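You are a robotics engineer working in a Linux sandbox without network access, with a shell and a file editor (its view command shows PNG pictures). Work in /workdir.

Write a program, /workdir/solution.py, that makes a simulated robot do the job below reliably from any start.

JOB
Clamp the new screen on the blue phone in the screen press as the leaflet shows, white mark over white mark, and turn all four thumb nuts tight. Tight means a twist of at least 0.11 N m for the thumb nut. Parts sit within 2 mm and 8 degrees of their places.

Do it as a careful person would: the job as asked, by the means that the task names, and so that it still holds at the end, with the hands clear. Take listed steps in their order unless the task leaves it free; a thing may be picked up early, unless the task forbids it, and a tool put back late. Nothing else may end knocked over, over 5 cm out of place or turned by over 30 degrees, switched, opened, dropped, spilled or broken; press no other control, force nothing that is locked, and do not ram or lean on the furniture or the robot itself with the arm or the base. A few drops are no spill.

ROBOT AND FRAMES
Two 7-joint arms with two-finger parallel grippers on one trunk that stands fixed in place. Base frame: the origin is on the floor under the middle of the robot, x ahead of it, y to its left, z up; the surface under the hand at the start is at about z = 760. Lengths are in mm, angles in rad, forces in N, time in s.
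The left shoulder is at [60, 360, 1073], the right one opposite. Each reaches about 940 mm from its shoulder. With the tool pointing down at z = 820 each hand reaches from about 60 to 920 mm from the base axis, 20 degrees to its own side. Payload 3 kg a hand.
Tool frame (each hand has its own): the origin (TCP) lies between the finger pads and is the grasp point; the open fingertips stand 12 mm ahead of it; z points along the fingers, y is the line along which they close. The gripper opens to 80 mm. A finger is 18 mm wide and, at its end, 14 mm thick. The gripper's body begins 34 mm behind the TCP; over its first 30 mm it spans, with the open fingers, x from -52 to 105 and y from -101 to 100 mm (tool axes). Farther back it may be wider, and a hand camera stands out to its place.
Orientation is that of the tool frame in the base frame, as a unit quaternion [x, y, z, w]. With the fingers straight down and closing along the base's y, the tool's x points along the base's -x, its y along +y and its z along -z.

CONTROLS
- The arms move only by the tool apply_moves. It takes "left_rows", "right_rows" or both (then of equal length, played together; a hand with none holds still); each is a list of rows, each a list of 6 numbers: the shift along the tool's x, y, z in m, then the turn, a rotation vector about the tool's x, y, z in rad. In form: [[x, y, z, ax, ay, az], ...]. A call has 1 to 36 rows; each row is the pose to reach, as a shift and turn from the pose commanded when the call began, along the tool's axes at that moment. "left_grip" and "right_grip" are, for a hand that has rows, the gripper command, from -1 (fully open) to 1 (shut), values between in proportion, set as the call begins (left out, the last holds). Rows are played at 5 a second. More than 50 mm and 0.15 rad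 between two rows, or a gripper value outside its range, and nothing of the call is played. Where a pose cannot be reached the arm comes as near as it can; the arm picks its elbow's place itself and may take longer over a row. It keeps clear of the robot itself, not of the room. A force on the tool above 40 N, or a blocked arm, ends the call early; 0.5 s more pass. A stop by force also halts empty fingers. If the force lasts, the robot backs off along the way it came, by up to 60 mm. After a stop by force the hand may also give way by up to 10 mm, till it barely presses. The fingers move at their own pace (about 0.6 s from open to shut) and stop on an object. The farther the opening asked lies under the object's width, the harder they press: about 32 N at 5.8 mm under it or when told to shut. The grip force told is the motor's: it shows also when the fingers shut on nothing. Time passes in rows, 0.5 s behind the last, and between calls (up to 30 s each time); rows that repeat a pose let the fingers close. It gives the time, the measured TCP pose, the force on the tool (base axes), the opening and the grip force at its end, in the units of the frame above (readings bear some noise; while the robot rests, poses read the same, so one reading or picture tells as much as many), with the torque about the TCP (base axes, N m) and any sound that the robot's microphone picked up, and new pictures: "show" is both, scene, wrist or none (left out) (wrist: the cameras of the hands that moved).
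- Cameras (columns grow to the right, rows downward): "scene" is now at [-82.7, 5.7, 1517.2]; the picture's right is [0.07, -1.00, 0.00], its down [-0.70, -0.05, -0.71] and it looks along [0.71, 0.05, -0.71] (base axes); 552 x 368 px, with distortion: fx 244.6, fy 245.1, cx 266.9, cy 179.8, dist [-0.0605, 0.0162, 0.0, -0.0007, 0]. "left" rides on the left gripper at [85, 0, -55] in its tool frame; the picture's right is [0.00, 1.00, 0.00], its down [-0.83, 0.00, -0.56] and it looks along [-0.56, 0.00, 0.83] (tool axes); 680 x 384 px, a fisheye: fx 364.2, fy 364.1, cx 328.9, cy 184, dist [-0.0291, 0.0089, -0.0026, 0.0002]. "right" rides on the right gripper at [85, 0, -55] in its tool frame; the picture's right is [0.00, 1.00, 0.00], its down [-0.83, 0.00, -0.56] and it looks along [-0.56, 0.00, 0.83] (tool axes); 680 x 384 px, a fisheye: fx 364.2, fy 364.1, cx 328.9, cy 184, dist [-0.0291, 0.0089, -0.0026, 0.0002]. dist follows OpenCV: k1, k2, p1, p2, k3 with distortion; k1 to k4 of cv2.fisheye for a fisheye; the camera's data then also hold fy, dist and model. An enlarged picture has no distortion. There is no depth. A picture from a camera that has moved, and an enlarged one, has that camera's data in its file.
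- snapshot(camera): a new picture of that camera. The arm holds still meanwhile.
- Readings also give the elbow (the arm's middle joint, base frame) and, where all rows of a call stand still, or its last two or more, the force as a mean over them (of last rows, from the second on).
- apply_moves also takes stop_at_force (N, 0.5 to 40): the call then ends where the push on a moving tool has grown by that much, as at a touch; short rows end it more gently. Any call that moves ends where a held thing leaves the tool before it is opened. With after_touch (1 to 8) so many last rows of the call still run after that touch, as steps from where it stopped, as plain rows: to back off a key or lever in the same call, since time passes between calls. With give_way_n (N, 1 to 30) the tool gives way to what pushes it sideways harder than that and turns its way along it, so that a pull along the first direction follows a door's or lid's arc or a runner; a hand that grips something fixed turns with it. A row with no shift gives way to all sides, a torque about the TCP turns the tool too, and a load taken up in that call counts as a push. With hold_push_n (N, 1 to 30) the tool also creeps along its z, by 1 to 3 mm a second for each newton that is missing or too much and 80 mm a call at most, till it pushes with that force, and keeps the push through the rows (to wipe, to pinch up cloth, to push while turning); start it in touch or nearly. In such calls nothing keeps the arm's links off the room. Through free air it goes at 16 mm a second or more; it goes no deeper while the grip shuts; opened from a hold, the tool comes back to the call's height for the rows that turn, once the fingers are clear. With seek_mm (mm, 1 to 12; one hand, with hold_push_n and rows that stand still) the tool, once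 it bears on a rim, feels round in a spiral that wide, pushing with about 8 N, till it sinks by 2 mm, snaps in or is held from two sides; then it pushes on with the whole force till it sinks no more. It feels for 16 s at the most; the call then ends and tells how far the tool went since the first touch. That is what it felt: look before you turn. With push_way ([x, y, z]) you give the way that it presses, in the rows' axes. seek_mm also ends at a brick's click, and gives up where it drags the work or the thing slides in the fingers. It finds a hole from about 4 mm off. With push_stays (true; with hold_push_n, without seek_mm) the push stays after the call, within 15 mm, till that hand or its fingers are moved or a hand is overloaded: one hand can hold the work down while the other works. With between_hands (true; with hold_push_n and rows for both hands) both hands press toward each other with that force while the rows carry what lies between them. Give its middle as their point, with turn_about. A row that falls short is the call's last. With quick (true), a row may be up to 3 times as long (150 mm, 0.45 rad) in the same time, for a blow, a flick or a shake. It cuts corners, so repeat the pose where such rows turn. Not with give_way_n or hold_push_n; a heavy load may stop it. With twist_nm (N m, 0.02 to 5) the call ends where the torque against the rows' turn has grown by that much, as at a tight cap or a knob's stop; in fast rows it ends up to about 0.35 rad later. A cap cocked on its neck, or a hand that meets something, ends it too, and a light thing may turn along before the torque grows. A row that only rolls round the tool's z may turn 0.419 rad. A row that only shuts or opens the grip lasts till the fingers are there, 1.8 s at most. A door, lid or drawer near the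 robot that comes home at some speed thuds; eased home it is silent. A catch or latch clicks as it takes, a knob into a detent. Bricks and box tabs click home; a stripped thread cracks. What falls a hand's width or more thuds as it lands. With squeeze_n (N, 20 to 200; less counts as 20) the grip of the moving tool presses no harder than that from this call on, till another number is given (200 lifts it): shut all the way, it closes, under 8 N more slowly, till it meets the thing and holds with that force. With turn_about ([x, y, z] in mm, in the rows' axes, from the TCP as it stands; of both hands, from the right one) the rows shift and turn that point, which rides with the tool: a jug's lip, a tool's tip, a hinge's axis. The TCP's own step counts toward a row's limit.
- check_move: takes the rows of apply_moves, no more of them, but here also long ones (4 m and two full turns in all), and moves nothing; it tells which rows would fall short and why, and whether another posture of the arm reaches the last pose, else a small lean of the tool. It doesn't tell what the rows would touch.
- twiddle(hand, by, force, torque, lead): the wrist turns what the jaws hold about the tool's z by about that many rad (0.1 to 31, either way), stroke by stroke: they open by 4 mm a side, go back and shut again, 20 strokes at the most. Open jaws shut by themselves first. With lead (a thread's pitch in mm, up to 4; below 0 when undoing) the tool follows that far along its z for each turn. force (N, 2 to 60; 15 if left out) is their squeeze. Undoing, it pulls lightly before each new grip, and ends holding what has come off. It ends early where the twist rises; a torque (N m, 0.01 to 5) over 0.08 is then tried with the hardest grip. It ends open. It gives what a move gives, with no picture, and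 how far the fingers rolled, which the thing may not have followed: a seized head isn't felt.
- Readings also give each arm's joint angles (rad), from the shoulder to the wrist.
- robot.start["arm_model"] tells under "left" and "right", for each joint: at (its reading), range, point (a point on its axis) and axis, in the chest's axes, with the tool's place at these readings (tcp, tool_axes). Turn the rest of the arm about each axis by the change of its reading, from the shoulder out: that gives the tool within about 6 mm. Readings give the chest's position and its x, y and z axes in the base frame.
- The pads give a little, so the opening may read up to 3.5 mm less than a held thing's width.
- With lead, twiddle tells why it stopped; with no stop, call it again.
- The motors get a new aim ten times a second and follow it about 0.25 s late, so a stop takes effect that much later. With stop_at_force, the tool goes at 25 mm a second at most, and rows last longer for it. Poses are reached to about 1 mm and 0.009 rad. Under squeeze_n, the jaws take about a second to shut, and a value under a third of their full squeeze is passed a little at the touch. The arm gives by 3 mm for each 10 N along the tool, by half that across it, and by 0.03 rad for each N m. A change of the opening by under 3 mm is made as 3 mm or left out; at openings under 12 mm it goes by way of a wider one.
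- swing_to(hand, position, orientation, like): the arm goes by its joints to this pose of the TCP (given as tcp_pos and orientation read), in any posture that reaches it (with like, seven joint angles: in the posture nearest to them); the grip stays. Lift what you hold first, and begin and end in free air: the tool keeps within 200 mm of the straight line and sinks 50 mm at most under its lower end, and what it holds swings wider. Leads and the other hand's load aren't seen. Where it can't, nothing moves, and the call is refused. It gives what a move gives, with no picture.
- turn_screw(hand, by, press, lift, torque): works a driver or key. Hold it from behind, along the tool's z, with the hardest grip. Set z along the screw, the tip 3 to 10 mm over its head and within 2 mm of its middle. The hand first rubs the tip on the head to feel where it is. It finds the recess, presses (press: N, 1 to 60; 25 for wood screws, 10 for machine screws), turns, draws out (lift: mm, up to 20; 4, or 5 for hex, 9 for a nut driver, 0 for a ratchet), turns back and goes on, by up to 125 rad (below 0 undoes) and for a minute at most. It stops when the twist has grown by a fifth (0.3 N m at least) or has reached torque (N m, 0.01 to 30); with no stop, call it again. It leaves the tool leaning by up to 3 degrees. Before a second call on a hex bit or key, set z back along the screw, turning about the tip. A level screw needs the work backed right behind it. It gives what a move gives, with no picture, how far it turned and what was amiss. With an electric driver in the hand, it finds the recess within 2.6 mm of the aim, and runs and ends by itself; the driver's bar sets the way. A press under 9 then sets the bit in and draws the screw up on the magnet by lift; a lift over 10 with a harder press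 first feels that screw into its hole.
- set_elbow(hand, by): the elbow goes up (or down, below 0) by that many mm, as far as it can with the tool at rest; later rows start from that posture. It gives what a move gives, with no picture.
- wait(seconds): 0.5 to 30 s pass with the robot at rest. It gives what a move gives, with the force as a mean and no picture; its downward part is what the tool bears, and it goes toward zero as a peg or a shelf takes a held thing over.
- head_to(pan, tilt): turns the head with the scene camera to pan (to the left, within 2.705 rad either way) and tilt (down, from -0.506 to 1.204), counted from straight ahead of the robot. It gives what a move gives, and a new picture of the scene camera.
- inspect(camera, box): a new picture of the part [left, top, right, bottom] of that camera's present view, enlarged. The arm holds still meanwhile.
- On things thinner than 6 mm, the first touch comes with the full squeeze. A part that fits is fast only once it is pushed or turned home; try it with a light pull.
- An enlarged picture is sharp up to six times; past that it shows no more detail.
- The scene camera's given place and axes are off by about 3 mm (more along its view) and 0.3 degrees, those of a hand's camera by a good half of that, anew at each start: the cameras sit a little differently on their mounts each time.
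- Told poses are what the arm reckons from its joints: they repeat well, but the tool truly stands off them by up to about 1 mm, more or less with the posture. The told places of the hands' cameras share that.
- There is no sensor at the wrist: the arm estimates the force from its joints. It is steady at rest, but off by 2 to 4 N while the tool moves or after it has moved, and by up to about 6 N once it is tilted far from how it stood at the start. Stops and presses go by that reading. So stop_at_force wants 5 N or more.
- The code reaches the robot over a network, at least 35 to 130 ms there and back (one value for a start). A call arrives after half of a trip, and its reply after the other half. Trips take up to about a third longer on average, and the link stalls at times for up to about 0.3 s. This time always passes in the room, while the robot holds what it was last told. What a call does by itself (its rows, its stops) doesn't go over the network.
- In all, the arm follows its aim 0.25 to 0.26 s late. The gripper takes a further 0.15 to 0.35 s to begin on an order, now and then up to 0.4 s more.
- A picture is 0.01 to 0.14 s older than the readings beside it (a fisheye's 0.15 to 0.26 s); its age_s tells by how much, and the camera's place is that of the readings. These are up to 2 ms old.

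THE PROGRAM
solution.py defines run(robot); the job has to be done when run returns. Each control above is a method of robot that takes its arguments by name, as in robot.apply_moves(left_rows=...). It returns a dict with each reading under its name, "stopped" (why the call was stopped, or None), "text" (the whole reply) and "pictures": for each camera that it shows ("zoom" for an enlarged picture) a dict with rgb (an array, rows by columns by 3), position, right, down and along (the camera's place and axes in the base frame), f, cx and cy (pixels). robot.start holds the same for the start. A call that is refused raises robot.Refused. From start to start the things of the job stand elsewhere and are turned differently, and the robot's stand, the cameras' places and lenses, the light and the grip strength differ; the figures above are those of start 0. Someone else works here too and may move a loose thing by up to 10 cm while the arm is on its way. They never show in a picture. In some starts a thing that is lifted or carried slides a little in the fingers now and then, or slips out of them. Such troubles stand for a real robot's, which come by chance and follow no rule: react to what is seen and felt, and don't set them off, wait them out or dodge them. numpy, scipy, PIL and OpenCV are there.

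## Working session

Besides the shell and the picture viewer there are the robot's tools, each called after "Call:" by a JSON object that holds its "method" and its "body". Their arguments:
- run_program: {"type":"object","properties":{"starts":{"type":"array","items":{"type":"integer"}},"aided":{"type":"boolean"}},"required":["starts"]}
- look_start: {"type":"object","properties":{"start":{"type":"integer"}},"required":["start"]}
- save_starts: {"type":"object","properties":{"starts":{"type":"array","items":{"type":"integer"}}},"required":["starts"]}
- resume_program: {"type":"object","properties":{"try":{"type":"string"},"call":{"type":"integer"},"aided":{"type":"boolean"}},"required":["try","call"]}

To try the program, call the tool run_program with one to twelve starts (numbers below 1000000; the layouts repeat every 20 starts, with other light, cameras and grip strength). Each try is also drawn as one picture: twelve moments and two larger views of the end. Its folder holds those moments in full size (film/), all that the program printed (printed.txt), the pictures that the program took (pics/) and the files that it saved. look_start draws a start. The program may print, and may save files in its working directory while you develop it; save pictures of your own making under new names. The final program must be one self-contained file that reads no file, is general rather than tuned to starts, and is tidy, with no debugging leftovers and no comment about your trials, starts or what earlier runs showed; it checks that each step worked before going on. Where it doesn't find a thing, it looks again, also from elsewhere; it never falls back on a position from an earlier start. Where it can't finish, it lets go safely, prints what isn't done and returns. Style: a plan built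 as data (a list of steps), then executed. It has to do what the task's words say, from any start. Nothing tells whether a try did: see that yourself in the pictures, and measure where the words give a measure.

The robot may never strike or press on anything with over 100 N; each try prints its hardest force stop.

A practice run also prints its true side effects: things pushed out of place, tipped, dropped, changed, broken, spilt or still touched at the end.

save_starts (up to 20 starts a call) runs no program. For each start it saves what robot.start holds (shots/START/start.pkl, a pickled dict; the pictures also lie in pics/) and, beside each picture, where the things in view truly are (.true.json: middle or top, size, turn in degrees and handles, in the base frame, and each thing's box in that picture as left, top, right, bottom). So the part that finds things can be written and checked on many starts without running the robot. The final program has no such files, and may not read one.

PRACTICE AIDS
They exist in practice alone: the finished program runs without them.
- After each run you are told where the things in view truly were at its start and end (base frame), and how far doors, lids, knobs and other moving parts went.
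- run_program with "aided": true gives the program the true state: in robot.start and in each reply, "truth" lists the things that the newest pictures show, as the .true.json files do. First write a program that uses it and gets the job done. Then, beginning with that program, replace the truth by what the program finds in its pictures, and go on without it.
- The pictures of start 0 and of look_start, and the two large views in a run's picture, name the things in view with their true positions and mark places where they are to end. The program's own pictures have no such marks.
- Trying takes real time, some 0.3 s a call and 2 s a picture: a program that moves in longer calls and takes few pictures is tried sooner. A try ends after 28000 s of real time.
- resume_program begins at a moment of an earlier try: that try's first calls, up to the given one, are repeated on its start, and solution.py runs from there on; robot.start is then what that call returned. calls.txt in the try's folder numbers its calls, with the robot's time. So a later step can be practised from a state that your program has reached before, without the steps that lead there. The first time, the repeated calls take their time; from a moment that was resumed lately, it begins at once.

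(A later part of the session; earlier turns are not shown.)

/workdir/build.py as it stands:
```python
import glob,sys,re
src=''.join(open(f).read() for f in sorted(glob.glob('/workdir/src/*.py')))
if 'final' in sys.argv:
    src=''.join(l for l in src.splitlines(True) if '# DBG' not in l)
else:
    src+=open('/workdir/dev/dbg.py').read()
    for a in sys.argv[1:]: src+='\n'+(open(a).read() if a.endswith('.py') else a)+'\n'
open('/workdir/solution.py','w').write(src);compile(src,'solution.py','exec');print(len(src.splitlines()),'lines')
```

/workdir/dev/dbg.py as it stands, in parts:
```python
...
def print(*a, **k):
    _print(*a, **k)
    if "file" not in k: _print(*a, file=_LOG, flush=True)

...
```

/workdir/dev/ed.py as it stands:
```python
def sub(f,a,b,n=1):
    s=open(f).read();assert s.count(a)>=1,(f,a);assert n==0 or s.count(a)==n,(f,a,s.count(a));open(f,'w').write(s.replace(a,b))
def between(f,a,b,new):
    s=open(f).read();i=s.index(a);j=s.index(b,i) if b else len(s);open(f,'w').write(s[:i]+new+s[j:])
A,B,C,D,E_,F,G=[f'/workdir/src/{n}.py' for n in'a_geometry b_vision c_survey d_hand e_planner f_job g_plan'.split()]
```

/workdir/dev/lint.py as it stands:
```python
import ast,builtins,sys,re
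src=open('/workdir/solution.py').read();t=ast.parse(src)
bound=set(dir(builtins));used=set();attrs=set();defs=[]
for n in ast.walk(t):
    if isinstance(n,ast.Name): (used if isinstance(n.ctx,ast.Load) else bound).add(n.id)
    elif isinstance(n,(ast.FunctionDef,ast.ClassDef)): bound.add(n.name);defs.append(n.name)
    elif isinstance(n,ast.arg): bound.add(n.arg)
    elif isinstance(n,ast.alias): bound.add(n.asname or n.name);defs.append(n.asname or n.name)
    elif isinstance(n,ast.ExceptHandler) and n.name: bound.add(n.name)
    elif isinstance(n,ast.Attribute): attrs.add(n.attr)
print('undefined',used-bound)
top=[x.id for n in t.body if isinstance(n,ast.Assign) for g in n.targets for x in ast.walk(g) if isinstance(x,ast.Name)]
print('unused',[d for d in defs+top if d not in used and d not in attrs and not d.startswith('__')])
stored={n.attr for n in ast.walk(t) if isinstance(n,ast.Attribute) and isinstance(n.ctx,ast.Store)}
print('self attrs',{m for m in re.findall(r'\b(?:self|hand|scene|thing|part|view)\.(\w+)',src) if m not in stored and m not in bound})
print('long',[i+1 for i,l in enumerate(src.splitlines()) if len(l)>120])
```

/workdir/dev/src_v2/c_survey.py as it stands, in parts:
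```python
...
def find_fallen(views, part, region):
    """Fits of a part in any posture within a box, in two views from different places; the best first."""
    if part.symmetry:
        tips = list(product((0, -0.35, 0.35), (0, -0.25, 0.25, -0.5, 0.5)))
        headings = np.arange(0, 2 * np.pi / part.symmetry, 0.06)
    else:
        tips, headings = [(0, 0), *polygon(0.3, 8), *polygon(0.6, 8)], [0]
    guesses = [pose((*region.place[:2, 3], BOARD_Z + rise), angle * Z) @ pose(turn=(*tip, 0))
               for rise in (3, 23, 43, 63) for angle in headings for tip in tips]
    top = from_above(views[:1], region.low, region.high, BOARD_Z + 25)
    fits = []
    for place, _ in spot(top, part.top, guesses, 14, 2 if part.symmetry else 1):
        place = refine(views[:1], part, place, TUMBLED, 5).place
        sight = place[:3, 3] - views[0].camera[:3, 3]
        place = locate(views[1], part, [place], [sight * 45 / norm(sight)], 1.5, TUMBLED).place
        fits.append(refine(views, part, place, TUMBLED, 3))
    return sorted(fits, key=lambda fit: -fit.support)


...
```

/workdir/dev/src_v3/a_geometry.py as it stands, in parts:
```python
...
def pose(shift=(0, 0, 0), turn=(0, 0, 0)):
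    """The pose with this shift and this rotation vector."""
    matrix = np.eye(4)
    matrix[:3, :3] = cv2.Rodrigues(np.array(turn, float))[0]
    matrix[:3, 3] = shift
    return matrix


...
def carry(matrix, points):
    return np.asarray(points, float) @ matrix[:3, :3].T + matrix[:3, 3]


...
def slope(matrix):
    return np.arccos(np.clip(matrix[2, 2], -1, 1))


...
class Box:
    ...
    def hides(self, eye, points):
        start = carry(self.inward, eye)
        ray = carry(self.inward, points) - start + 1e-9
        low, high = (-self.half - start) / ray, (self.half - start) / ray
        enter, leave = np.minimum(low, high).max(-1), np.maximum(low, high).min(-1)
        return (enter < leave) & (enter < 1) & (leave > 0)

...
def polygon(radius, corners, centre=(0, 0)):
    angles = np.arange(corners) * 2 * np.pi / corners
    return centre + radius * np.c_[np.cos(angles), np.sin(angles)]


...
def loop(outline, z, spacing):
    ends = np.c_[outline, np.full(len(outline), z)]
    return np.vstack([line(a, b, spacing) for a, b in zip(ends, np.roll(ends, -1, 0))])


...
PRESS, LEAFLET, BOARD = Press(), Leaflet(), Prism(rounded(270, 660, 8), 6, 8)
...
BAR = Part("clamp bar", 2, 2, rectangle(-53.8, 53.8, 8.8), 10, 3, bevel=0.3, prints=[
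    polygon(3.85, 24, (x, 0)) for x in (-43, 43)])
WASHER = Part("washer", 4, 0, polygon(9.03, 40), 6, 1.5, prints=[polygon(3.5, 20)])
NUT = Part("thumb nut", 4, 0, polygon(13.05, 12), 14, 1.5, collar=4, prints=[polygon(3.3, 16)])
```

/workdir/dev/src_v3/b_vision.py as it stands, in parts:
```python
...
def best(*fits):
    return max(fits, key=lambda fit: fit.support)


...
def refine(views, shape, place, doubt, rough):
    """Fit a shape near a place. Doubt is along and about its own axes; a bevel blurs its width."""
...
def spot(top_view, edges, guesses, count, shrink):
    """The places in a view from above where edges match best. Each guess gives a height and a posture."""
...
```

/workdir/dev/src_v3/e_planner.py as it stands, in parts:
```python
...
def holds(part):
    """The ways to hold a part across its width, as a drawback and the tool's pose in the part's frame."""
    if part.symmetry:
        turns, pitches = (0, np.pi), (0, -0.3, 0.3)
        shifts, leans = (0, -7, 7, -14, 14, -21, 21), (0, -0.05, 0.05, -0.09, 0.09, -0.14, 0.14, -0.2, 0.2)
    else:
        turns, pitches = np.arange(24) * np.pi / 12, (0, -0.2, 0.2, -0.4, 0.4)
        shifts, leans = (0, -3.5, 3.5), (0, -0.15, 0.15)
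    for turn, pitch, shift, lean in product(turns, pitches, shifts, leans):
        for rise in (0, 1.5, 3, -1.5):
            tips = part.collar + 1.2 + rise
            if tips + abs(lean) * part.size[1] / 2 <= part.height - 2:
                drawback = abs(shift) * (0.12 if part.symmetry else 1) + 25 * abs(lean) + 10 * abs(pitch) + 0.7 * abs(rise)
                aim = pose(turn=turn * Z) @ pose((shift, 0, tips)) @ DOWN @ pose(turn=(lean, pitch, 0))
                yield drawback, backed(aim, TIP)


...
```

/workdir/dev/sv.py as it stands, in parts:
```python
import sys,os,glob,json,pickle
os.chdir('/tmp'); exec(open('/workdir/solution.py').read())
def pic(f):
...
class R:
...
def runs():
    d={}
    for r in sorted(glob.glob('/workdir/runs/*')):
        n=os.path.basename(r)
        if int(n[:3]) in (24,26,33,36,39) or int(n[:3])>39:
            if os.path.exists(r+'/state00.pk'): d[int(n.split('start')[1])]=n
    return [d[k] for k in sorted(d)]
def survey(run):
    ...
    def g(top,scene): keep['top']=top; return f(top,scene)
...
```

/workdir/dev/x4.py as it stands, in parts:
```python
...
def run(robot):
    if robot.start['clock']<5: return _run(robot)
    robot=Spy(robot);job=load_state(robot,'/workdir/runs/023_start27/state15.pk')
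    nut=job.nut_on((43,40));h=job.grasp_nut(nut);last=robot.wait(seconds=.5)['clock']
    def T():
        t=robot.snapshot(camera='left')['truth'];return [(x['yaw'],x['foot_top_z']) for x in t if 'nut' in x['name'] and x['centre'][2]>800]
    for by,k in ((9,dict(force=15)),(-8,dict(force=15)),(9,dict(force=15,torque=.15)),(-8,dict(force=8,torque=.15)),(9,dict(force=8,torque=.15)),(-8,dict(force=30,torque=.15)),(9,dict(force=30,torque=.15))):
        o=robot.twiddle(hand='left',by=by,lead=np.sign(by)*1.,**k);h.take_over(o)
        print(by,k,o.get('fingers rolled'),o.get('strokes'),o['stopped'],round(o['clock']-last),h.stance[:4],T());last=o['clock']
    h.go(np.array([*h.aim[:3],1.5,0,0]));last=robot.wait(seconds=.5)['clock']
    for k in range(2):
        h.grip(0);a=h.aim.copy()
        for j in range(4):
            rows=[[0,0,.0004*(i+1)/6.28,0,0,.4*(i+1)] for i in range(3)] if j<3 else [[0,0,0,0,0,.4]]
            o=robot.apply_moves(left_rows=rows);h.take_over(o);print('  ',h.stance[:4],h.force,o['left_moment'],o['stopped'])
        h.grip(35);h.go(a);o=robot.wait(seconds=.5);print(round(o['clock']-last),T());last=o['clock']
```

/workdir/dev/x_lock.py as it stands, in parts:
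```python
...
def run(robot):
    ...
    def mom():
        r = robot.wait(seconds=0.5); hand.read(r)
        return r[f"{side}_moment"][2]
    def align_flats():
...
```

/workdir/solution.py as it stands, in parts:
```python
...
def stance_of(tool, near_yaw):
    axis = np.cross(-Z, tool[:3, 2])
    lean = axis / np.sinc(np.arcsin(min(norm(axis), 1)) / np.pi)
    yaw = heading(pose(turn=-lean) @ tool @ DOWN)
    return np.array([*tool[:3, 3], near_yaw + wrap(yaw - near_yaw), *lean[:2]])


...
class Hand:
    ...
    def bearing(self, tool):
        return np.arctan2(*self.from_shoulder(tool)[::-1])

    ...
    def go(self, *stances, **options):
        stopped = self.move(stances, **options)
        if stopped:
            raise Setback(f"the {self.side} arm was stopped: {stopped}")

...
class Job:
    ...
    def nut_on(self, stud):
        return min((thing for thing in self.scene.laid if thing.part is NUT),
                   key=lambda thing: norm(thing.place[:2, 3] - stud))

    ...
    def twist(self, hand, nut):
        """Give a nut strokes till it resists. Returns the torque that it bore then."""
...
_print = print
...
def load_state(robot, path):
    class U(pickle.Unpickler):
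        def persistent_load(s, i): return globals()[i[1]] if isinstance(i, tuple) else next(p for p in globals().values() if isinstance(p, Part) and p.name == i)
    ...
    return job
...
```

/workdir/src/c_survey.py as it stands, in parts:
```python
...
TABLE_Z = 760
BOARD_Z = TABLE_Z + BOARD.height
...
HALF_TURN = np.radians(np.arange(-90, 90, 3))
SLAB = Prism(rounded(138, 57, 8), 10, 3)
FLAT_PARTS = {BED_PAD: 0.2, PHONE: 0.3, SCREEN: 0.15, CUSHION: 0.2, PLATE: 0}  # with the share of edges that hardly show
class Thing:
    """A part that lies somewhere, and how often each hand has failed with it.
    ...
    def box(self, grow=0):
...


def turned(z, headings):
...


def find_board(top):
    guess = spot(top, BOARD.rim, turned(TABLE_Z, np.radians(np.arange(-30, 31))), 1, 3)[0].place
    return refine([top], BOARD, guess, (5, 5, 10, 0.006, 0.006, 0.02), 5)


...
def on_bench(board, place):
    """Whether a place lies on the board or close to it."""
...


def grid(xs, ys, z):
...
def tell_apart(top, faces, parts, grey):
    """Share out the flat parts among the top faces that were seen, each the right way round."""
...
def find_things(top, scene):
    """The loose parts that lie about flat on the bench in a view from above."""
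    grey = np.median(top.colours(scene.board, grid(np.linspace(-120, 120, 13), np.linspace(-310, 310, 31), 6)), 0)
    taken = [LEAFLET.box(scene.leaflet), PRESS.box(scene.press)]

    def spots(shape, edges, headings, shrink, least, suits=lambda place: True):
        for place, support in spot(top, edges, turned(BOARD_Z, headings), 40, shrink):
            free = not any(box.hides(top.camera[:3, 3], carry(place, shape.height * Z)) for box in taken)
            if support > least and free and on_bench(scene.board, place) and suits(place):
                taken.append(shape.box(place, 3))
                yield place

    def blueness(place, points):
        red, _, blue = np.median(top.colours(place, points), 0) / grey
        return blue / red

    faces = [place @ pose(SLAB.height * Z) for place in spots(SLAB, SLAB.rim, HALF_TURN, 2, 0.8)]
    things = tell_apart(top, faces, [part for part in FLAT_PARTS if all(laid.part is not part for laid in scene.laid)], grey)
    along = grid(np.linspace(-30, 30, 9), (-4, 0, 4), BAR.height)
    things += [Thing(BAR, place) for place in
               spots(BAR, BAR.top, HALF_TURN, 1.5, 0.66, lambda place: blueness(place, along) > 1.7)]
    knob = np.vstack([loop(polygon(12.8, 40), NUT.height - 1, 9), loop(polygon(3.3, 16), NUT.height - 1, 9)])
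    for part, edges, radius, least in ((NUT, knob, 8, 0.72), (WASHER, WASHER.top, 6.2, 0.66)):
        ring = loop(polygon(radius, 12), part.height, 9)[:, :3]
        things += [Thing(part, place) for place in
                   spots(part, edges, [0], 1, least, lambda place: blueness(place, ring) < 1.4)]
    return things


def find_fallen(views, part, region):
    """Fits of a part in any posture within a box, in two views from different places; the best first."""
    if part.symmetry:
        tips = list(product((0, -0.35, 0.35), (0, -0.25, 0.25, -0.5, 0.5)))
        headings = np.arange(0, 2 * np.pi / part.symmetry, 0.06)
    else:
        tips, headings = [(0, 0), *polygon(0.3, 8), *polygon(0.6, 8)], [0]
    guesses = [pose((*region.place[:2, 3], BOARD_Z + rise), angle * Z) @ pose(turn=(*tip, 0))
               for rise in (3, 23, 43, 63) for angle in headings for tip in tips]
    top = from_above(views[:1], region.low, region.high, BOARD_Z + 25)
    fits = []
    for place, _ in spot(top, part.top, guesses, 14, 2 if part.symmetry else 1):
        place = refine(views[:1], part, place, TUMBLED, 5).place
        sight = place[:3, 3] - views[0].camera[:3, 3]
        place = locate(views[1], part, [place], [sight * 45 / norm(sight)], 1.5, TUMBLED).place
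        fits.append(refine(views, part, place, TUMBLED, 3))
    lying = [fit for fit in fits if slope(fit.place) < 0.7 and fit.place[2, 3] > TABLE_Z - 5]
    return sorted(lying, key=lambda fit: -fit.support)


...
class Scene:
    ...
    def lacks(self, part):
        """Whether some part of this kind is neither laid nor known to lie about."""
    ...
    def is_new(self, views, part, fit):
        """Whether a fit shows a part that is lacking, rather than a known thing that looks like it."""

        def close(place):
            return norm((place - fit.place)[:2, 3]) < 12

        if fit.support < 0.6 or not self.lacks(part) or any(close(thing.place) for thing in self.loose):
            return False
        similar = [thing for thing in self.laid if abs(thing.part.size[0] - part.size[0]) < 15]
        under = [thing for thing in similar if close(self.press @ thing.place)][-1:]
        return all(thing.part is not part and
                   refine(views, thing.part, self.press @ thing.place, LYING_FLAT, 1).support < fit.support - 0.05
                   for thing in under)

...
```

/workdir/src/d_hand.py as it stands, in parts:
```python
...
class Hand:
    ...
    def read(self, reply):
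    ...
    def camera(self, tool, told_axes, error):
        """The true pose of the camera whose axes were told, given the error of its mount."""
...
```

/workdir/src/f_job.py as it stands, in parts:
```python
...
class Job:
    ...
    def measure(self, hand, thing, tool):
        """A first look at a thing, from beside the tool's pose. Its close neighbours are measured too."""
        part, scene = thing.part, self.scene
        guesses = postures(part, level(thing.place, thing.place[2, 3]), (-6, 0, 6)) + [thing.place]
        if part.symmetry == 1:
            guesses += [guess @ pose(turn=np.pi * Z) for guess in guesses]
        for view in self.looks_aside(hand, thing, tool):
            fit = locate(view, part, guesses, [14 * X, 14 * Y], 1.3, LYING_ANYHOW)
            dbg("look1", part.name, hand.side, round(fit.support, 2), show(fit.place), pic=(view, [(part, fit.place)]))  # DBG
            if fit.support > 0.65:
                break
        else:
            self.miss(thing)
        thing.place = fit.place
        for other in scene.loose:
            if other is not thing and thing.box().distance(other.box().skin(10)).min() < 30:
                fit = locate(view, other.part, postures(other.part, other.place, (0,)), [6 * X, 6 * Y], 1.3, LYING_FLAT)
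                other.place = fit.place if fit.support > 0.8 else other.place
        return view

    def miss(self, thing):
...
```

```bash
cd /workdir && python3 - <<'E'
exec(open('dev/ed.py').read())
sub(C,'''    return refine([top], BOARD, guess, (5, 5, 10, 0.006, 0.006, 0.02), 5)
''','''    nudges = [pose((x, 0, z), turn * Z) for x, z, turn in product((-6, -3, 0, 3, 6), (-5, 0, 5), (-0.008, 0, 0.008))]
    return best(*(refine([top], BOARD, guess @ nudge, (5, 5, 10, 0.006, 0.006, 0.02), 4) for nudge in nudges))
''')
sub(E_,"for rise in (0, 1.5, 3, -1.5):","for rise in (0, 1.5, 3, -1.5, -2.5):")
sub(C,'''    def spots(shape, edges, headings, shrink, least, suits=lambda place: True):
        for place, support in spot(top, edges, turned(BOARD_Z, headings), 40, shrink):
            free = not any(box.hides(top.camera[:3, 3], carry(place, shape.height * Z)) for box in taken)
            if support > least and free and on_bench(scene.board, place) and suits(place):
''','''    def spots(shape, edges, headings, shrink, suits):
        for place, support in spot(top, edges, turned(BOARD_Z, headings), 40, shrink):
            free = not any(box.hides(top.camera[:3, 3], carry(place, shape.height * Z)) for box in taken)
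            if free and on_bench(scene.board, place) and suits(place, support):
''')
between(C,"    faces = [place @ pose(SLAB.height * Z)","def find_fallen",'''    def is_bar(place, support):
        along = grid(np.linspace(-30, 30, 9), (-4, 0, 4), BAR.height)
        return support > (0.66 if blueness(place, along) > 1.7 else 0.85)

    slabs = spots(SLAB, SLAB.rim, HALF_TURN, 2, lambda place, support: support > 0.8)
    wanted = [part for part in FLAT_PARTS if all(laid.part is not part for laid in scene.laid)]
    things = tell_apart(top, [place @ pose(SLAB.height * Z) for place in slabs], wanted, grey)
    things += [Thing(BAR, place) for place in spots(BAR, BAR.top, HALF_TURN, 1.5, is_bar)]
    knob = np.vstack([loop(polygon(12.8, 40), NUT.height - 1, 9), loop(polygon(3.3, 16), NUT.height - 1, 9)])
    for part, edges, radius, least in ((NUT, knob, 8, 0.72), (WASHER, WASHER.top, 6.2, 0.66)):
        ring = loop(polygon(radius, 12), part.height, 9)[:, :3]
        found = spots(part, edges, [0], 1, lambda place, support: support > least and blueness(place, ring) < 1.4)
        things += [Thing(part, place) for place in found]
    return things


def convincing(fit):
    """Whether a fit shows a loose part. The steeper it is, the more easily it matches by chance."""
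    return fit.support > 0.65 + 0.3 * slope(fit.place) and fit.place[2, 3] > TABLE_Z - 5


''')
sub(C,'''    lying = [fit for fit in fits if slope(fit.place) < 0.7 and fit.place[2, 3] > TABLE_Z - 5]
    return sorted(lying, key=lambda fit: -fit.support)
''','''    return sorted(fits, key=lambda fit: -fit.support)
''')
sub(C,"if fit.support < 0.6 or not self.lacks(part)","if not convincing(fit) or not self.lacks(part)")
sub(F,"            if fit.support > 0.65:\n                break\n        else:\n            self.miss(thing)","            if convincing(fit):\n                break\n        else:\n            self.miss(thing)")
E
grep -h "^look1\|^scan" runs/03[3-9]*/log.txt runs/02[46]*/log.txt | python3 -c "
import sys,re
for l in sys.stdin:
    m=re.search(r'(\d\.\d+) \[(.*?)\] h \S+ t (\S+)',l)
    s,t=float(m[1]),float(m[3])
    if l.startswith('look1') and s>0.65 and s<=0.67+0.3*t/57.3 or l.startswith('scan') and 'True' in l: print(l.strip(), 'OK' if s>0.65+0.3*t/57.3 else 'REJ')
"
```

```text
scan blue phone 0.9 [583.88 316.37 767.12] h 93.0 t 0.4 True #8 OK
scan blue phone 0.9 [610.82 151.77 808.89] h 90.3 t 16.5 True #12 OK
scan red bed pad 0.87 [738.03 122.13 806.67] h 85.3 t 33.3 True #3 OK
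scan red bed pad 0.84 [642.65 285.   774.01] h 90.1 t 1.2 True #3 OK
scan blue phone 0.88 [495.93 156.21 767.07] h 89.8 t 0.7 True #10 OK
scan blue phone 0.88 [679.37 277.02 767.33] h 86.9 t 0.5 True #8 OK
scan blue phone 0.95 [477.01 113.34 767.11] h 89.2 t 0.7 True #8 OK
scan clamp bar 0.94 [ 531.49 -285.79  766.21] h 7.2 t 0.5 True #30 OK
scan press plate 0.84 [ 554.51 -206.09  765.35] h 89.9 t 0.7 True #25 OK
scan press plate 0.86 [ 584.31 -207.22  765.79] h 86.7 t 0.6 True #31 OK
scan thumb nut 0.98 [463.96 -89.07 765.86] h -1.7 t 0.2 True #81 OK
scan thumb nut 0.96 [482.58 -14.59 766.33] h -11.6 t 1.0 True #69 OK
scan clamp bar 0.75 [ 627.08 -338.24  761.08] h 72.0 t 3.1 True #30 OK
scan clamp bar 0.71 [700.24 131.01 811.04] h 76.0 t 37.9 True #40 REJ
look1 clamp bar left 0.72 [701.57 142.86 811.22] h 81.0 t 40.3 #43 REJ
look1 clamp bar left 0.69 [699.67 157.1  810.9 ] h 83.5 t 38.6 #44 REJ
look1 clamp bar left 0.71 [700.94 173.93 812.26] h 85.1 t 39.9 #45 REJ
look1 clamp bar left 0.69 [705.28 175.53 814.08] h 90.7 t 21.9 #46 REJ
look1 clamp bar left 0.72 [706.16 177.74 815.32] h 90.8 t 23.5 #47 REJ
scan clamp bar 0.67 [640.88  48.73 771.18] h 78.8 t 29.2 True #49 REJ
scan clamp bar 0.71 [708.3  163.21 795.36] h 78.9 t 33.3 True #55 REJ
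scan clamp bar 0.65 [719.4  127.07 790.03] h 84.7 t 38.8 True #63 REJ
look1 clamp bar left 0.69 [717.68 136.78 790.73] h 87.0 t 39.2 #65 REJ
look1 clamp bar left 0.67 [715.3 158.3 794. ] h 91.0 t 39.5 #67 REJ
look1 clamp bar left 0.73 [714.26 177.83 795.15] h 90.4 t 39.2 #68 REJ
look1 clamp bar left 0.75 [712.97 181.96 796.79] h 89.2 t 39.4 #69 REJ
look1 clamp bar left 0.71 [712.17 194.31 798.01] h 88.7 t 39.2 #70 REJ
scan clamp bar 0.69 [703.76 107.96 805.97] h 98.3 t 35.9 True #71 REJ
scan new screen 0.84 [466.01 234.61 772.88] h 90.3 t 20.2 True #14 OK
scan new screen 0.85 [466.75 234.86 769.56] h 89.3 t 2.3 True #20 OK
scan blue phone 0.93 [649.97 265.55 767.09] h 90.4 t 0.4 True #8 OK
scan red bed pad 0.85 [636.95 286.57 773.82] h 91.0 t 0.8 True #4 OK
scan clamp bar 1.0 [578.83 295.92 766.31] h 167.3 t 0.2 True #37 OK
scan washer 0.88 [ 527.46 -149.77  766.51] h -0.0 t 1.4 True #55 OK
scan new screen 0.76 [492.71 257.36 767.36] h 90.0 t 6.1 True #16 OK
scan new screen 0.83 [518.22 258.23 762.66] h 89.5 t 2.0 True #27 OK
scan washer 0.82 [607.58 -43.17 838.97] h 0.0 t 41.2 True #85 REJ
scan washer 0.74 [663.1   90.59 780.43] h 0.1 t 54.3 True #99 REJ
look1 washer right 0.77 [675.74 103.29 780.55] h 0.1 t 62.3 #103 REJ
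```

```bash
cd /workdir && grep -l "scan washer 0.82" runs/*/log.txt; f=$(grep -l "scan washer 0.82" runs/*/log.txt); grep -B8 -A12 "scan washer 0.82" $f | cut -c1-150; python3 build.py; (timeout 560 python3 dev/sv.py > /tmp/sv_all.txt 2>&1 &) ; sleep 1
```

```text
runs/026_start48/log.txt
check 0.92 [0.68 0.24 0.88] [-0.1 -1.4  0. ] 1.1 #82
       TRUE washer [660.0, 130.0, 826.0] 130.0 2 [822.0, 829.0]; washer [575.0, 50.0, 823.0] -23.0 2 [820.0, 827.0]; washer [661.0, 50.0, 826.0] -20.0
== 13 lay the near left washer call 429 clock 602.8 
look1 washer right 1.0 [ 478.52 -233.21  766.85] h -0.0 t 0.6 #83
look2 1.0 [ 478.81 -233.02  766.17] h -0.0 t 0.8 #84
grasp [ 478.62 -232.99  779.37   -0.     -0.     -0.01] 28.06 hold [-0.   0.  13.2  0.  -0.  -0. ] room 12.0 
gripped 17.1 [ 0.9 -1.4 -1. ] 
Setback: the right arm was stopped: stopped in row 5 (right hand): the held thing left the tool; the commanded pose is now the measured one.
scan washer 0.82 [607.58 -43.17 838.97] h 0.0 t 41.2 True #85
scan washer 0.82 [ 483.51 -207.2   767.75] h -0.0 t 1.0 False #86
scan washer 0.81 [403.25 -27.83 825.6 ] h 5.2 t 79.0 False #87
scan washer 0.78 [ 407.64 -138.59  802.54] h 0.8 t 78.9 False #88
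scan washer 0.78 [ 409.   -144.23  795.47] h 0.4 t 79.0 False #89
scan washer 0.77 [649.9  -73.45 801.8 ] h 0.0 t 41.3 False #90
scan washer 0.74 [ 410.78 -218.37  785.87] h -1.5 t 79.1 False #91
scan washer 0.69 [650.25 -81.09 801.52] h -0.0 t 41.3 False #92
scan washer 0.54 [645.51 -90.69 806.75] h -0.4 t 46.5 False #93
scan washer 0.52 [ 638.19 -136.46  751.29] h 27.6 t 63.2 False #94
scan washer 0.44 [ 628.36 -150.85  778.52] h -0.2 t 54.3 False 
scan washer 0.4 [555.38   9.12 775.21] h -2.2 t 26.3 False 
scan washer 0.38 [622.02 -66.64 763.03] h 9.3 t 36.1 False 
scan washer 0.37 [ 394.65 -275.12  758.52] h 0.7 t 32.5 False 
1656 lines
```

```bash
cd /workdir && cat > /tmp/mock.py <<'E'
import os,pickle; os.chdir('/tmp'); exec(open('/workdir/solution.py').read())
class Rb:
    class Refused(Exception): pass
    last={'clock':0}
    def rep(s,side):
        h=job.hands[side]; T=s.T[side]
        yaw=s.yaw[side]
        return {f'{side}_orientation':Rotation.from_matrix(T[:3,:3]).as_quat(),f'{side}_tcp_pos':T[:3,3],f'{side}_gripper_width':s.w,f'{side}_wrist_force':[0,0,0],f'{side}_moment':[0,0,s.tq],f'{side}_joint angles':[0]*6+[h.sign*(yaw-h.bearing(T))],'stopped':None,'text':''}
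    def apply_moves(s,**k):
        side='left' if 'left_rows' in k else 'right'; s.side=side
        r=k[side+'_rows'][-1]; s.T[side]=s.T[side]@pose(np.array(r[:3])*1000,r[3:]); 
        new=stance_of(s.T[side],s.yaw[side])[3]; d=s.yaw[side]-new; s.yaw[side]=new
        if side+'_grip' in k: s.shut=k[side+'_grip']>0.9; s.w=23.5 if s.shut else 40*(1-k[side+'_grip']); s.tq=0
        elif s.shut:
            s.ang+=d
            if s.ang>6: s.w=23.5+min(1.7,(s.ang-6)*6); s.tq=0.3
        _print(side,len(k[side+'_rows']),np.round(r,4),{a:b for a,b in k.items() if 'rows' not in a},round(new,2),s.T[side][:3,3])
        return s.rep(side)
    def wait(s,**k): return s.rep(s.side)
rb=Rb(); job=load_state(rb,'/workdir/runs/039_start53/state26.pk')
rb.T={k:h.tool for k,h in job.hands.items()}; rb.yaw={k:h.stance[3] for k,h in job.hands.items()}; rb.w=35; rb.tq=0; rb.shut=False; rb.ang=3
h=job.hands['right']; nut=job.nut_on((-43,40)); 
_print(h.aim,nut.flats)
h.go(h.aim*[1,1,1,0,0,0])
_print(job.twist(h,nut))
E
python3 /tmp/mock.py; cat /tmp/log.txt
```

```text
[523.88 -20.03 896.8   -0.28   0.     0.  ] -0.2770029638318088
right 3 [ 0.    0.    0.    0.   -0.   -0.28] {} -0.0 [524.1 -19.5 897. ]
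right 1 [-0.    0.    0.03  0.    0.    0.  ] {} -0.0 [524.25 -18.47 868.  ]
right 7 [0.   0.   0.02 0.   0.   0.  ] {'stop_at_force': 6} -0.0 [524.25 -18.47 848.  ]
right 2 [ 0.    0.    0.    0.    0.   -0.51] {} 0.51 [524.25 -18.47 848.  ]
right 2 [ 0.  0.  0.  0.  0. -0.] {'squeeze_n': 30, 'right_grip': 1.0} 0.51 [524.25 -18.47 848.  ]
right 2 [0.  0.  0.  0.  0.  0.2] {} 0.31 [524.25 -18.47 847.96]
right 2 [0.  0.  0.  0.  0.  0.2] {} 0.12 [524.25 -18.47 847.93]
right 2 [-0.   0.   0.   0.   0.   0.2] {} -0.08 [524.25 -18.47 847.9 ]
right 2 [-0.   0.   0.   0.   0.   0.2] {} -0.28 [524.25 -18.47 847.87]
right 2 [0.  0.  0.  0.  0.  0.2] {} -0.47 [524.25 -18.47 847.84]
right 2 [0.  0.  0.  0.  0.  0.2] {} -0.67 [524.25 -18.47 847.81]
right 2 [-0.  -0.   0.   0.   0.   0.2] {} -0.87 [524.25 -18.47 847.78]
right 2 [0.  0.  0.  0.  0.  0.2] {} -1.06 [524.25 -18.47 847.75]
right 2 [ 0.  0.  0.  0.  0. -0.] {'squeeze_n': 20, 'right_grip': 0.12249999999999994} -1.06 [524.25 -18.47 847.75]
right 4 [ 0.    0.    0.   -0.   -0.   -1.57] {} 0.51 [524.25 -18.47 847.75]
right 2 [-0. -0.  0.  0.  0. -0.] {'squeeze_n': 30, 'right_grip': 1.0} 0.51 [524.25 -18.47 847.75]
right 2 [0.  0.  0.  0.  0.  0.2] {} 0.31 [524.25 -18.47 847.71]
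right 2 [ 0.  -0.   0.   0.   0.   0.2] {} 0.12 [524.25 -18.47 847.68]
right 2 [ 0.  -0.   0.   0.   0.   0.2] {} -0.08 [524.25 -18.47 847.65]
right 2 [0.  0.  0.  0.  0.  0.2] {} -0.28 [524.25 -18.47 847.62]
right 2 [0.  0.  0.  0.  0.  0.2] {} -0.47 [524.25 -18.47 847.59]
right 2 [0.  0.  0.  0.  0.  0.2] {} -0.67 [524.25 -18.47 847.56]
right 2 [0.  0.  0.  0.  0.  0.2] {} -0.87 [524.25 -18.47 847.53]
right 2 [0.  0.  0.  0.  0.  0.2] {} -1.06 [524.25 -18.47 847.5 ]
right 2 [-0.  0.  0.  0.  0.  0.] {'squeeze_n': 20, 'right_grip': 0.12249999999999994} -1.06 [524.25 -18.47 847.5 ]
right 2 [ 0.    0.   -0.05  0.    0.   -0.  ] {} -1.06 [524.25 -18.47 897.5 ]
0.3
  twist 90.0 False held 0 w 23.5 23.5 23.5 23.5 23.5 23.5 23.5 23.5 23.5 23.5 yaw -60.9 [524.25 -18.47 847.75] 0 
  twist 90.0 True held 0.3 w 23.5 23.5 23.5 23.5 23.5 23.5 23.5 23.5 24.349555921538748 24.349555921538748 yaw -60.9 [524.25 -18.47 847.5 ] 0 
```

```bash
cd /workdir && sleep 420; cat /tmp/sv_all.txt; python3 dev/lint.py
```

```text
024_start30 (0.75, 0.9) board [-60.3   0.1] -0.2 leaflet [83.3 39.5] -0.2 {} 9.9
024_start31 (0.93, 0.94) board [-59.8   0.4] -0.5 leaflet [84.6 39.2] -0.5 {} 10.5
026_start32 (0.82, 0.93) board [-60.2   0.4] -0.2 leaflet [83.9 39.9] -0.2 {} 10.5
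024_start33 (0.82, 0.82) board [-60.1  -0.2] 0.2 leaflet [83.3 40.2] 0.2 {'washer': 3} 10.7
024_start34 (0.95, 0.96) board [-60.1   0.2] -0.0 leaflet [84.  40.2] -0.1 {} 10.9
024_start35 (0.81, 0.87) board [-61.4   0.5] -0.0 leaflet [82.2 40.3] 0.0 {} 10.7
024_start36 (0.92, 0.91) board [-60.1   0.4] -0.2 leaflet [84.  39.9] -0.2 {} 10.6
024_start37 (0.82, 0.95) board [-59.9   0.2] -0.1 leaflet [83.9 40. ] -0.1 {} 10.5
024_start38 (0.88, 0.85) board [-59.8   0.4] -0.1 leaflet [84.2 40.2] -0.0 {} 10.5
026_start39 (0.75, 0.89) board [-60.2   0.4] -0.2 leaflet [83.6 39.9] -0.2 {} 9.5
026_start40 (0.86, 0.93) board [-59.9   0.3] -0.1 leaflet [84.1 40. ] -0.1 {} 10.2
026_start41 (0.81, 0.89) board [-60.3   0.4] -0.1 leaflet [83.6 40.1] -0.0 {} 10.6
026_start42 (0.85, 0.87) board [-60.1  -0.1] 0.1 leaflet [83.5 40.1] 0.1 {} 10.5
026_start43 (0.94, 0.89) board [-60.1  -0. ] 0.0 leaflet [83.6 40.1] -0.0 {} 10.1
026_start44 (0.83, 0.9) board [-60.5  -0. ] 0.3 leaflet [82.9 40.7] 0.3 {} 10.1
026_start45 (0.85, 0.9) board [-60.6  -0.1] 0.2 leaflet [83.3 40.4] 0.2 {} 10.3
026_start46 (0.88, 0.94) board [-59.5   0.3] -0.2 leaflet [84.6 39.9] -0.2 {} 9.9
026_start47 (0.72, 0.9) board [-55.9   7.9] -0.4 leaflet [99.5 47.6] -0.5 {} 9.9
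026_start48 (0.81, 0.92) board [-60.8  -0.1] 0.2 leaflet [83.  40.3] 0.3 {} 10.0
026_start49 (0.66, 0.82) board [-59.4  -0.7] 0.1 leaflet [82.7 39.7] 0.3 {} 10.7
039_start50 (0.75, 0.85) board [-60.2  -0.1] 0.0 leaflet [83.4 39.9] 0.0 {} 10.4
039_start51 (0.83, 0.95) board [-59.9  -0.1] 0.0 leaflet [83.8 39.9] -0.0 {} 9.8
039_start52 (0.92, 0.93) board [-60.   -0.5] 0.6 leaflet [83.5 41. ] 0.6 {} 9.7
039_start53 (0.82, 0.84) board [-60.   -0.3] 0.1 leaflet [83.5 39.9] 0.1 {'washer': 3} 10.6
039_start54 (0.92, 0.95) board [-59.9   0.2] -0.1 leaflet [84.  39.8] -0.1 {} 9.8
039_start55 (0.96, 0.91) board [-61.1   0.2] -0.1 leaflet [83.  40.2] -0.0 {} 10.3
039_start56 (0.92, 0.94) board [-60.8  -0.3] 0.3 leaflet [83.  40.3] 0.3 {} 10.2
039_start57 (0.93, 0.94) board [-59.5   0.1] -0.1 leaflet [84.7 40.1] -0.1 {} 10.3
039_start58 (0.94, 0.9) board [-60.6   0.4] -0.1 leaflet [83.5 40.1] -0.1 {} 10.1
039_start59 (0.85, 0.89) board [-60.8  -0. ] 0.2 leaflet [82.7 40.3] 0.1 {} 9.7
039_start60 (0.85, 0.93) board [-60.1   0.1] -0.0 leaflet [84.1 40. ] -0.0 {} 9.8
039_start61 (0.94, 0.93) board [-60.3   0.2] 0.1 leaflet [83.7 40.4] 0.1 {} 9.1
undefined set()
unused ['run', 'time', 'Image', 'persistent_id', 'persistent_load']
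self attrs set()
long [424, 872, 1038, 1073, 1121, 1158, 1200, 1286, 1288, 1365, 1370, 1427, 1455, 1477, 1494, 1616, 1623, 1624, 1625, 1634, 1640, 1646]
```

```bash
cd /workdir && python3 dev/sv.py 026_start47; head -5 runs/026_start47/log.txt | cut -c1-200
```

```text
026_start47 (0.72, 0.9) board [-55.9   7.9] -0.4 leaflet [99.5 47.6] -0.5 {} 9.0
== 0 survey the bench call 0 clock 0.0 
survey 0.68 0.91 ['plate', 'n pad', 'd pad', 'phone', 'creen', 'p bar', 'p bar', 'b nut', 'b nut', 'b nut', 'b nut', 'asher', 'asher', 'asher', 'asher'] 
== 1 calibrate the right camera call 9 clock 5.6 
calibrate right 0.95 [ 0.1  -0.51 -0.37] [-0.47 -1.61  0.56] [565.93 140.81 766.  ] h -0.2 t 0.0 
== 2 calibrate the left camera call 18 clock 29.6 
```

View /workdir/pics/026_start47.png

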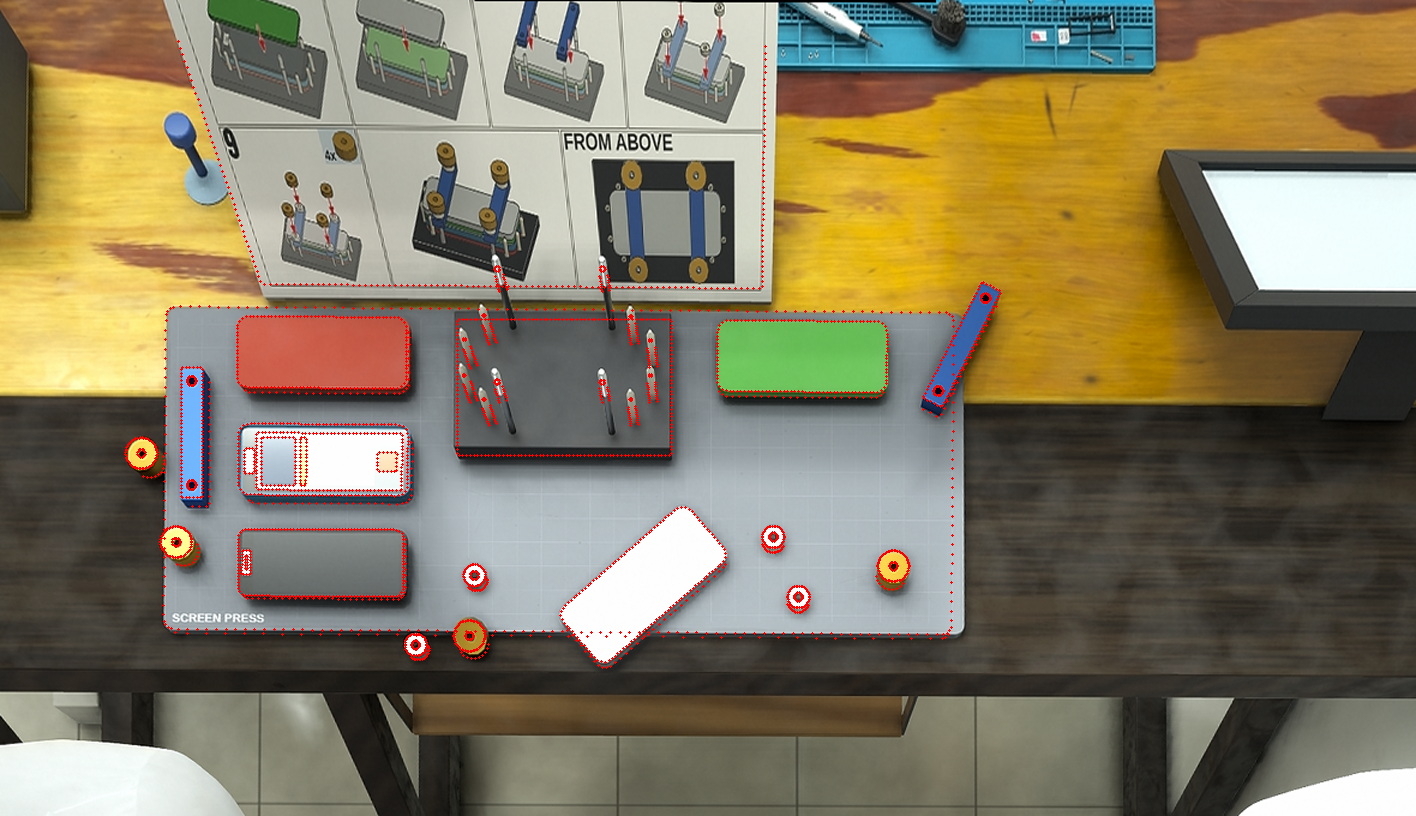

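```bash
cd /workdir && cat > /tmp/b47.py <<'E'
import sys; sys.argv=['x']
exec(open('/workdir/dev/sv.py').read().split("if __name__")[0])
class Stop(Exception): pass
keep={}
def fb2(top): keep['t']=top; raise Stop
find_board=fb2
tops={}
for run in runs():
    f0,d0=find_things,dbg
    try: survey(run)
    except Stop: find_things,dbg=f0,d0
    top=keep['t']
    guess=spot(top, BOARD.rim, turned(TABLE_Z, np.radians(np.arange(-30, 31))), 1, 3)[0].place
    nudges = [pose((x, 0, z), turn * Z) for x, z, turn in product((-6, -3, 0, 3, 6), (-5, 0, 5), (-0.008, 0, 0.008))]
    fits=sorted((refine([top], BOARD, guess @ nudge, (5, 5, 10, 0.006, 0.006, 0.02), 4) for nudge in nudges),key=lambda f:-f.support)
    u=[]
    for f in fits:
        if all(norm((f.place-g.place)[:3,3])>1.5 for g in u): u.append(f)
    _print(run,' | '.join(f'{f.support:.2f} {(f.place-guess)[:3,3].round(1)} t{np.degrees(slope(f.place)):.1f}' for f in u[:3]),flush=True)
E
python3 /tmp/b47.py
```

```text
024_start30 0.75 [ 0.8  1.3 -2.5] t0.3 | 0.58 [-1.4  1.  -1.2] t0.4 | 0.58 [-6.9  1.3 -2.6] t0.6
024_start31 0.93 [-1.   2.1  2. ] t0.2 | 0.81 [0.3 2.3 2.9] t0.9 | 0.75 [-5.8  1.8  1.9] t0.8
026_start32 0.82 [ 2.1 -0.2 -4.1] t0.2 | 0.75 [ 0.1 -0.  -3.9] t0.5 | 0.68 [ 3.7  1.  -3.6] t0.5
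024_start33 0.82 [ 1.1  1.4 -1.5] t0.1 | 0.58 [-6.5  1.3 -1.5] t0.2 | 0.58 [ 5.6  1.2 -0.4] t0.8
024_start34 0.95 [ 1.3 -0.5 -0.8] t0.1 | 0.75 [-3.3 -0.5 -1.1] t0.3 | 0.69 [ 6.6 -0.6 -0.2] t0.8
024_start35 0.81 [-4.1 -0.6  5.9] t0.4 | 0.69 [-1.  -0.9  5.2] t0.5 | 0.60 [ 1.  -0.7  6.5] t1.1
024_start36 0.92 [-1.5 -0.8 -0.3] t0.2 | 0.69 [-6.2 -0.9 -0.6] t0.5 | 0.68 [-4.6  0.3  0.4] t0.5
024_start37 0.82 [-0.   1.5  1.2] t0.2 | 0.63 [-7.7  1.4  1.2] t0.5 | 0.61 [ 3.  -0.1  1.4] t0.6
024_start38 0.88 [-0.7  0.1  2.8] t0.3 | 0.65 [-2.3  0.4  2.8] t0.4 | 0.62 [ 2.3 -1.1  2. ] t0.5
026_start39 0.75 [-9.6 -3.5  9.4] t0.4 | 0.65 [-8.2 -2.6  7.9] t0.5 | 0.60 [-6.  -0.8  2.6] t0.5
026_start40 0.86 [-0.4 -0.6 -0.1] t0.4 | 0.72 [-1.3 -0.5 -1.5] t0.8 | 0.66 [-4.9 -0.7 -0.4] t0.4
026_start41 0.81 [ 5.4  0.6 -5.2] t0.2 | 0.66 [-4.5  5.5 10.6] t0.5 | 0.57 [ 1.4  1.6 -4.6] t0.7
026_start42 0.85 [ 1.9  1.6 -3.2] t0.2 | 0.70 [-0.1  1.7 -2.9] t0.6 | 0.60 [ 3.7  0.6 -3. ] t0.3
026_start43 0.94 [1.7 0.2 0.2] t0.1 | 0.76 [-2.9  0.1  0.3] t0.3 | 0.68 [-1.2  1.3  0.6] t0.4
026_start44 0.83 [ 1.3 -0.3 -1.1] t0.3 | 0.71 [ 2.4 -0.3  1.3] t1.3 | 0.61 [ 6.6 -0.3 -0.6] t0.5
026_start45 0.85 [-1.4 -0.8  0.1] t0.1 | 0.62 [-5.7 -1.1 -0.8] t0.7 | 0.62 [-9.1 -0.9  0.1] t0.4
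026_start46 0.88 [ 2.2 -0.2 -4.1] t0.3 | 0.66 [-3.3  3.4  4.7] t0.5 | 0.65 [-2.1 -0.4 -4.9] t0.6
026_start47 0.72 [-0.9 -2.2 -1.4] t1.1 | 0.71 [-5.1 -6.6  4. ] t0.6 | 0.68 [-3.1 -4.4  1.3] t0.9
026_start48 0.81 [-1.5  1.7  2.5] t0.2 | 0.68 [3.6 1.7 3.2] t0.7 | 0.64 [-9.   1.6  2.6] t0.1
026_start49 0.66 [ 1.2 -1.1 -2.4] t0.6 | 0.60 [ 3.1 -1.2 -2.7] t0.3 | 0.58 [-5.9 -0.6 -3.2] t0.6
039_start50 0.75 [0.9 1.5 0.1] t0.2 | 0.62 [-6.9  1.5 -0.1] t0.2 | 0.54 [ 1.6 -0.6  6.7] t0.6
039_start51 0.83 [-1.9  0.3  2.8] t0.4 | 0.65 [ 3.1 -0.   3.5] t1.1 | 0.63 [-0.  -0.5  2.9] t0.4
039_start52 0.92 [ 1.5  1.3 -2.3] t0.3 | 0.86 [-0.7  1.2 -2.1] t0.6 | 0.71 [-2.8  1.  -3. ] t1.0
039_start53 0.82 [ 1.   0.3 -0.3] t0.1 | 0.65 [-6.7  0.1 -0.3] t0.1 | 0.58 [-3.3 -1.2  0.4] t0.6
039_start54 0.92 [1.6 0.2 0.7] t0.1 | 0.71 [-2.7  0.3  0.3] t0.5 | 0.70 [6.9 0.1 1.3] t0.7
039_start55 0.96 [-2.3  0.6  2.7] t0.0 | 0.72 [-6.6  0.3  1.9] t0.6 | 0.66 [-1.3  1.5  4. ] t0.5
039_start56 0.92 [-0.2 -1.1 -4.9] t0.2 | 0.78 [-7.5  2.3  6.9] t0.7 | 0.73 [-4.7 -1.3 -5.3] t0.6
039_start57 0.93 [ 2.8  0.2 -3. ] t0.2 | 0.90 [ 0.6  0.1 -2.9] t0.8 | 0.72 [-1.7  0.1 -3.6] t0.8
039_start58 0.94 [ 4.4 -0.1 -5.7] t0.3 | 0.87 [ 1.9 -0.  -5.3] t0.6 | 0.80 [ 5.2  0.  -4.4] t0.8
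039_start59 0.85 [ 7.   0.5 -6.1] t0.2 | 0.73 [ 4.5  0.7 -5.5] t0.6 | 0.69 [ 3.6 -2.4  1.3] t0.9
039_start60 0.85 [-6.8 -0.1  7.9] t0.2 | 0.77 [-2.6 -2.   3.6] t0.4 | 0.76 [-3.6 -1.5  4.7] t0.3
039_start61 0.94 [-1.1 -2.1  3.1] t0.2 | 0.74 [-5.8 -2.2  2.8] t0.6 | 0.64 [-4.6 -1.   3.9] t0.5
```

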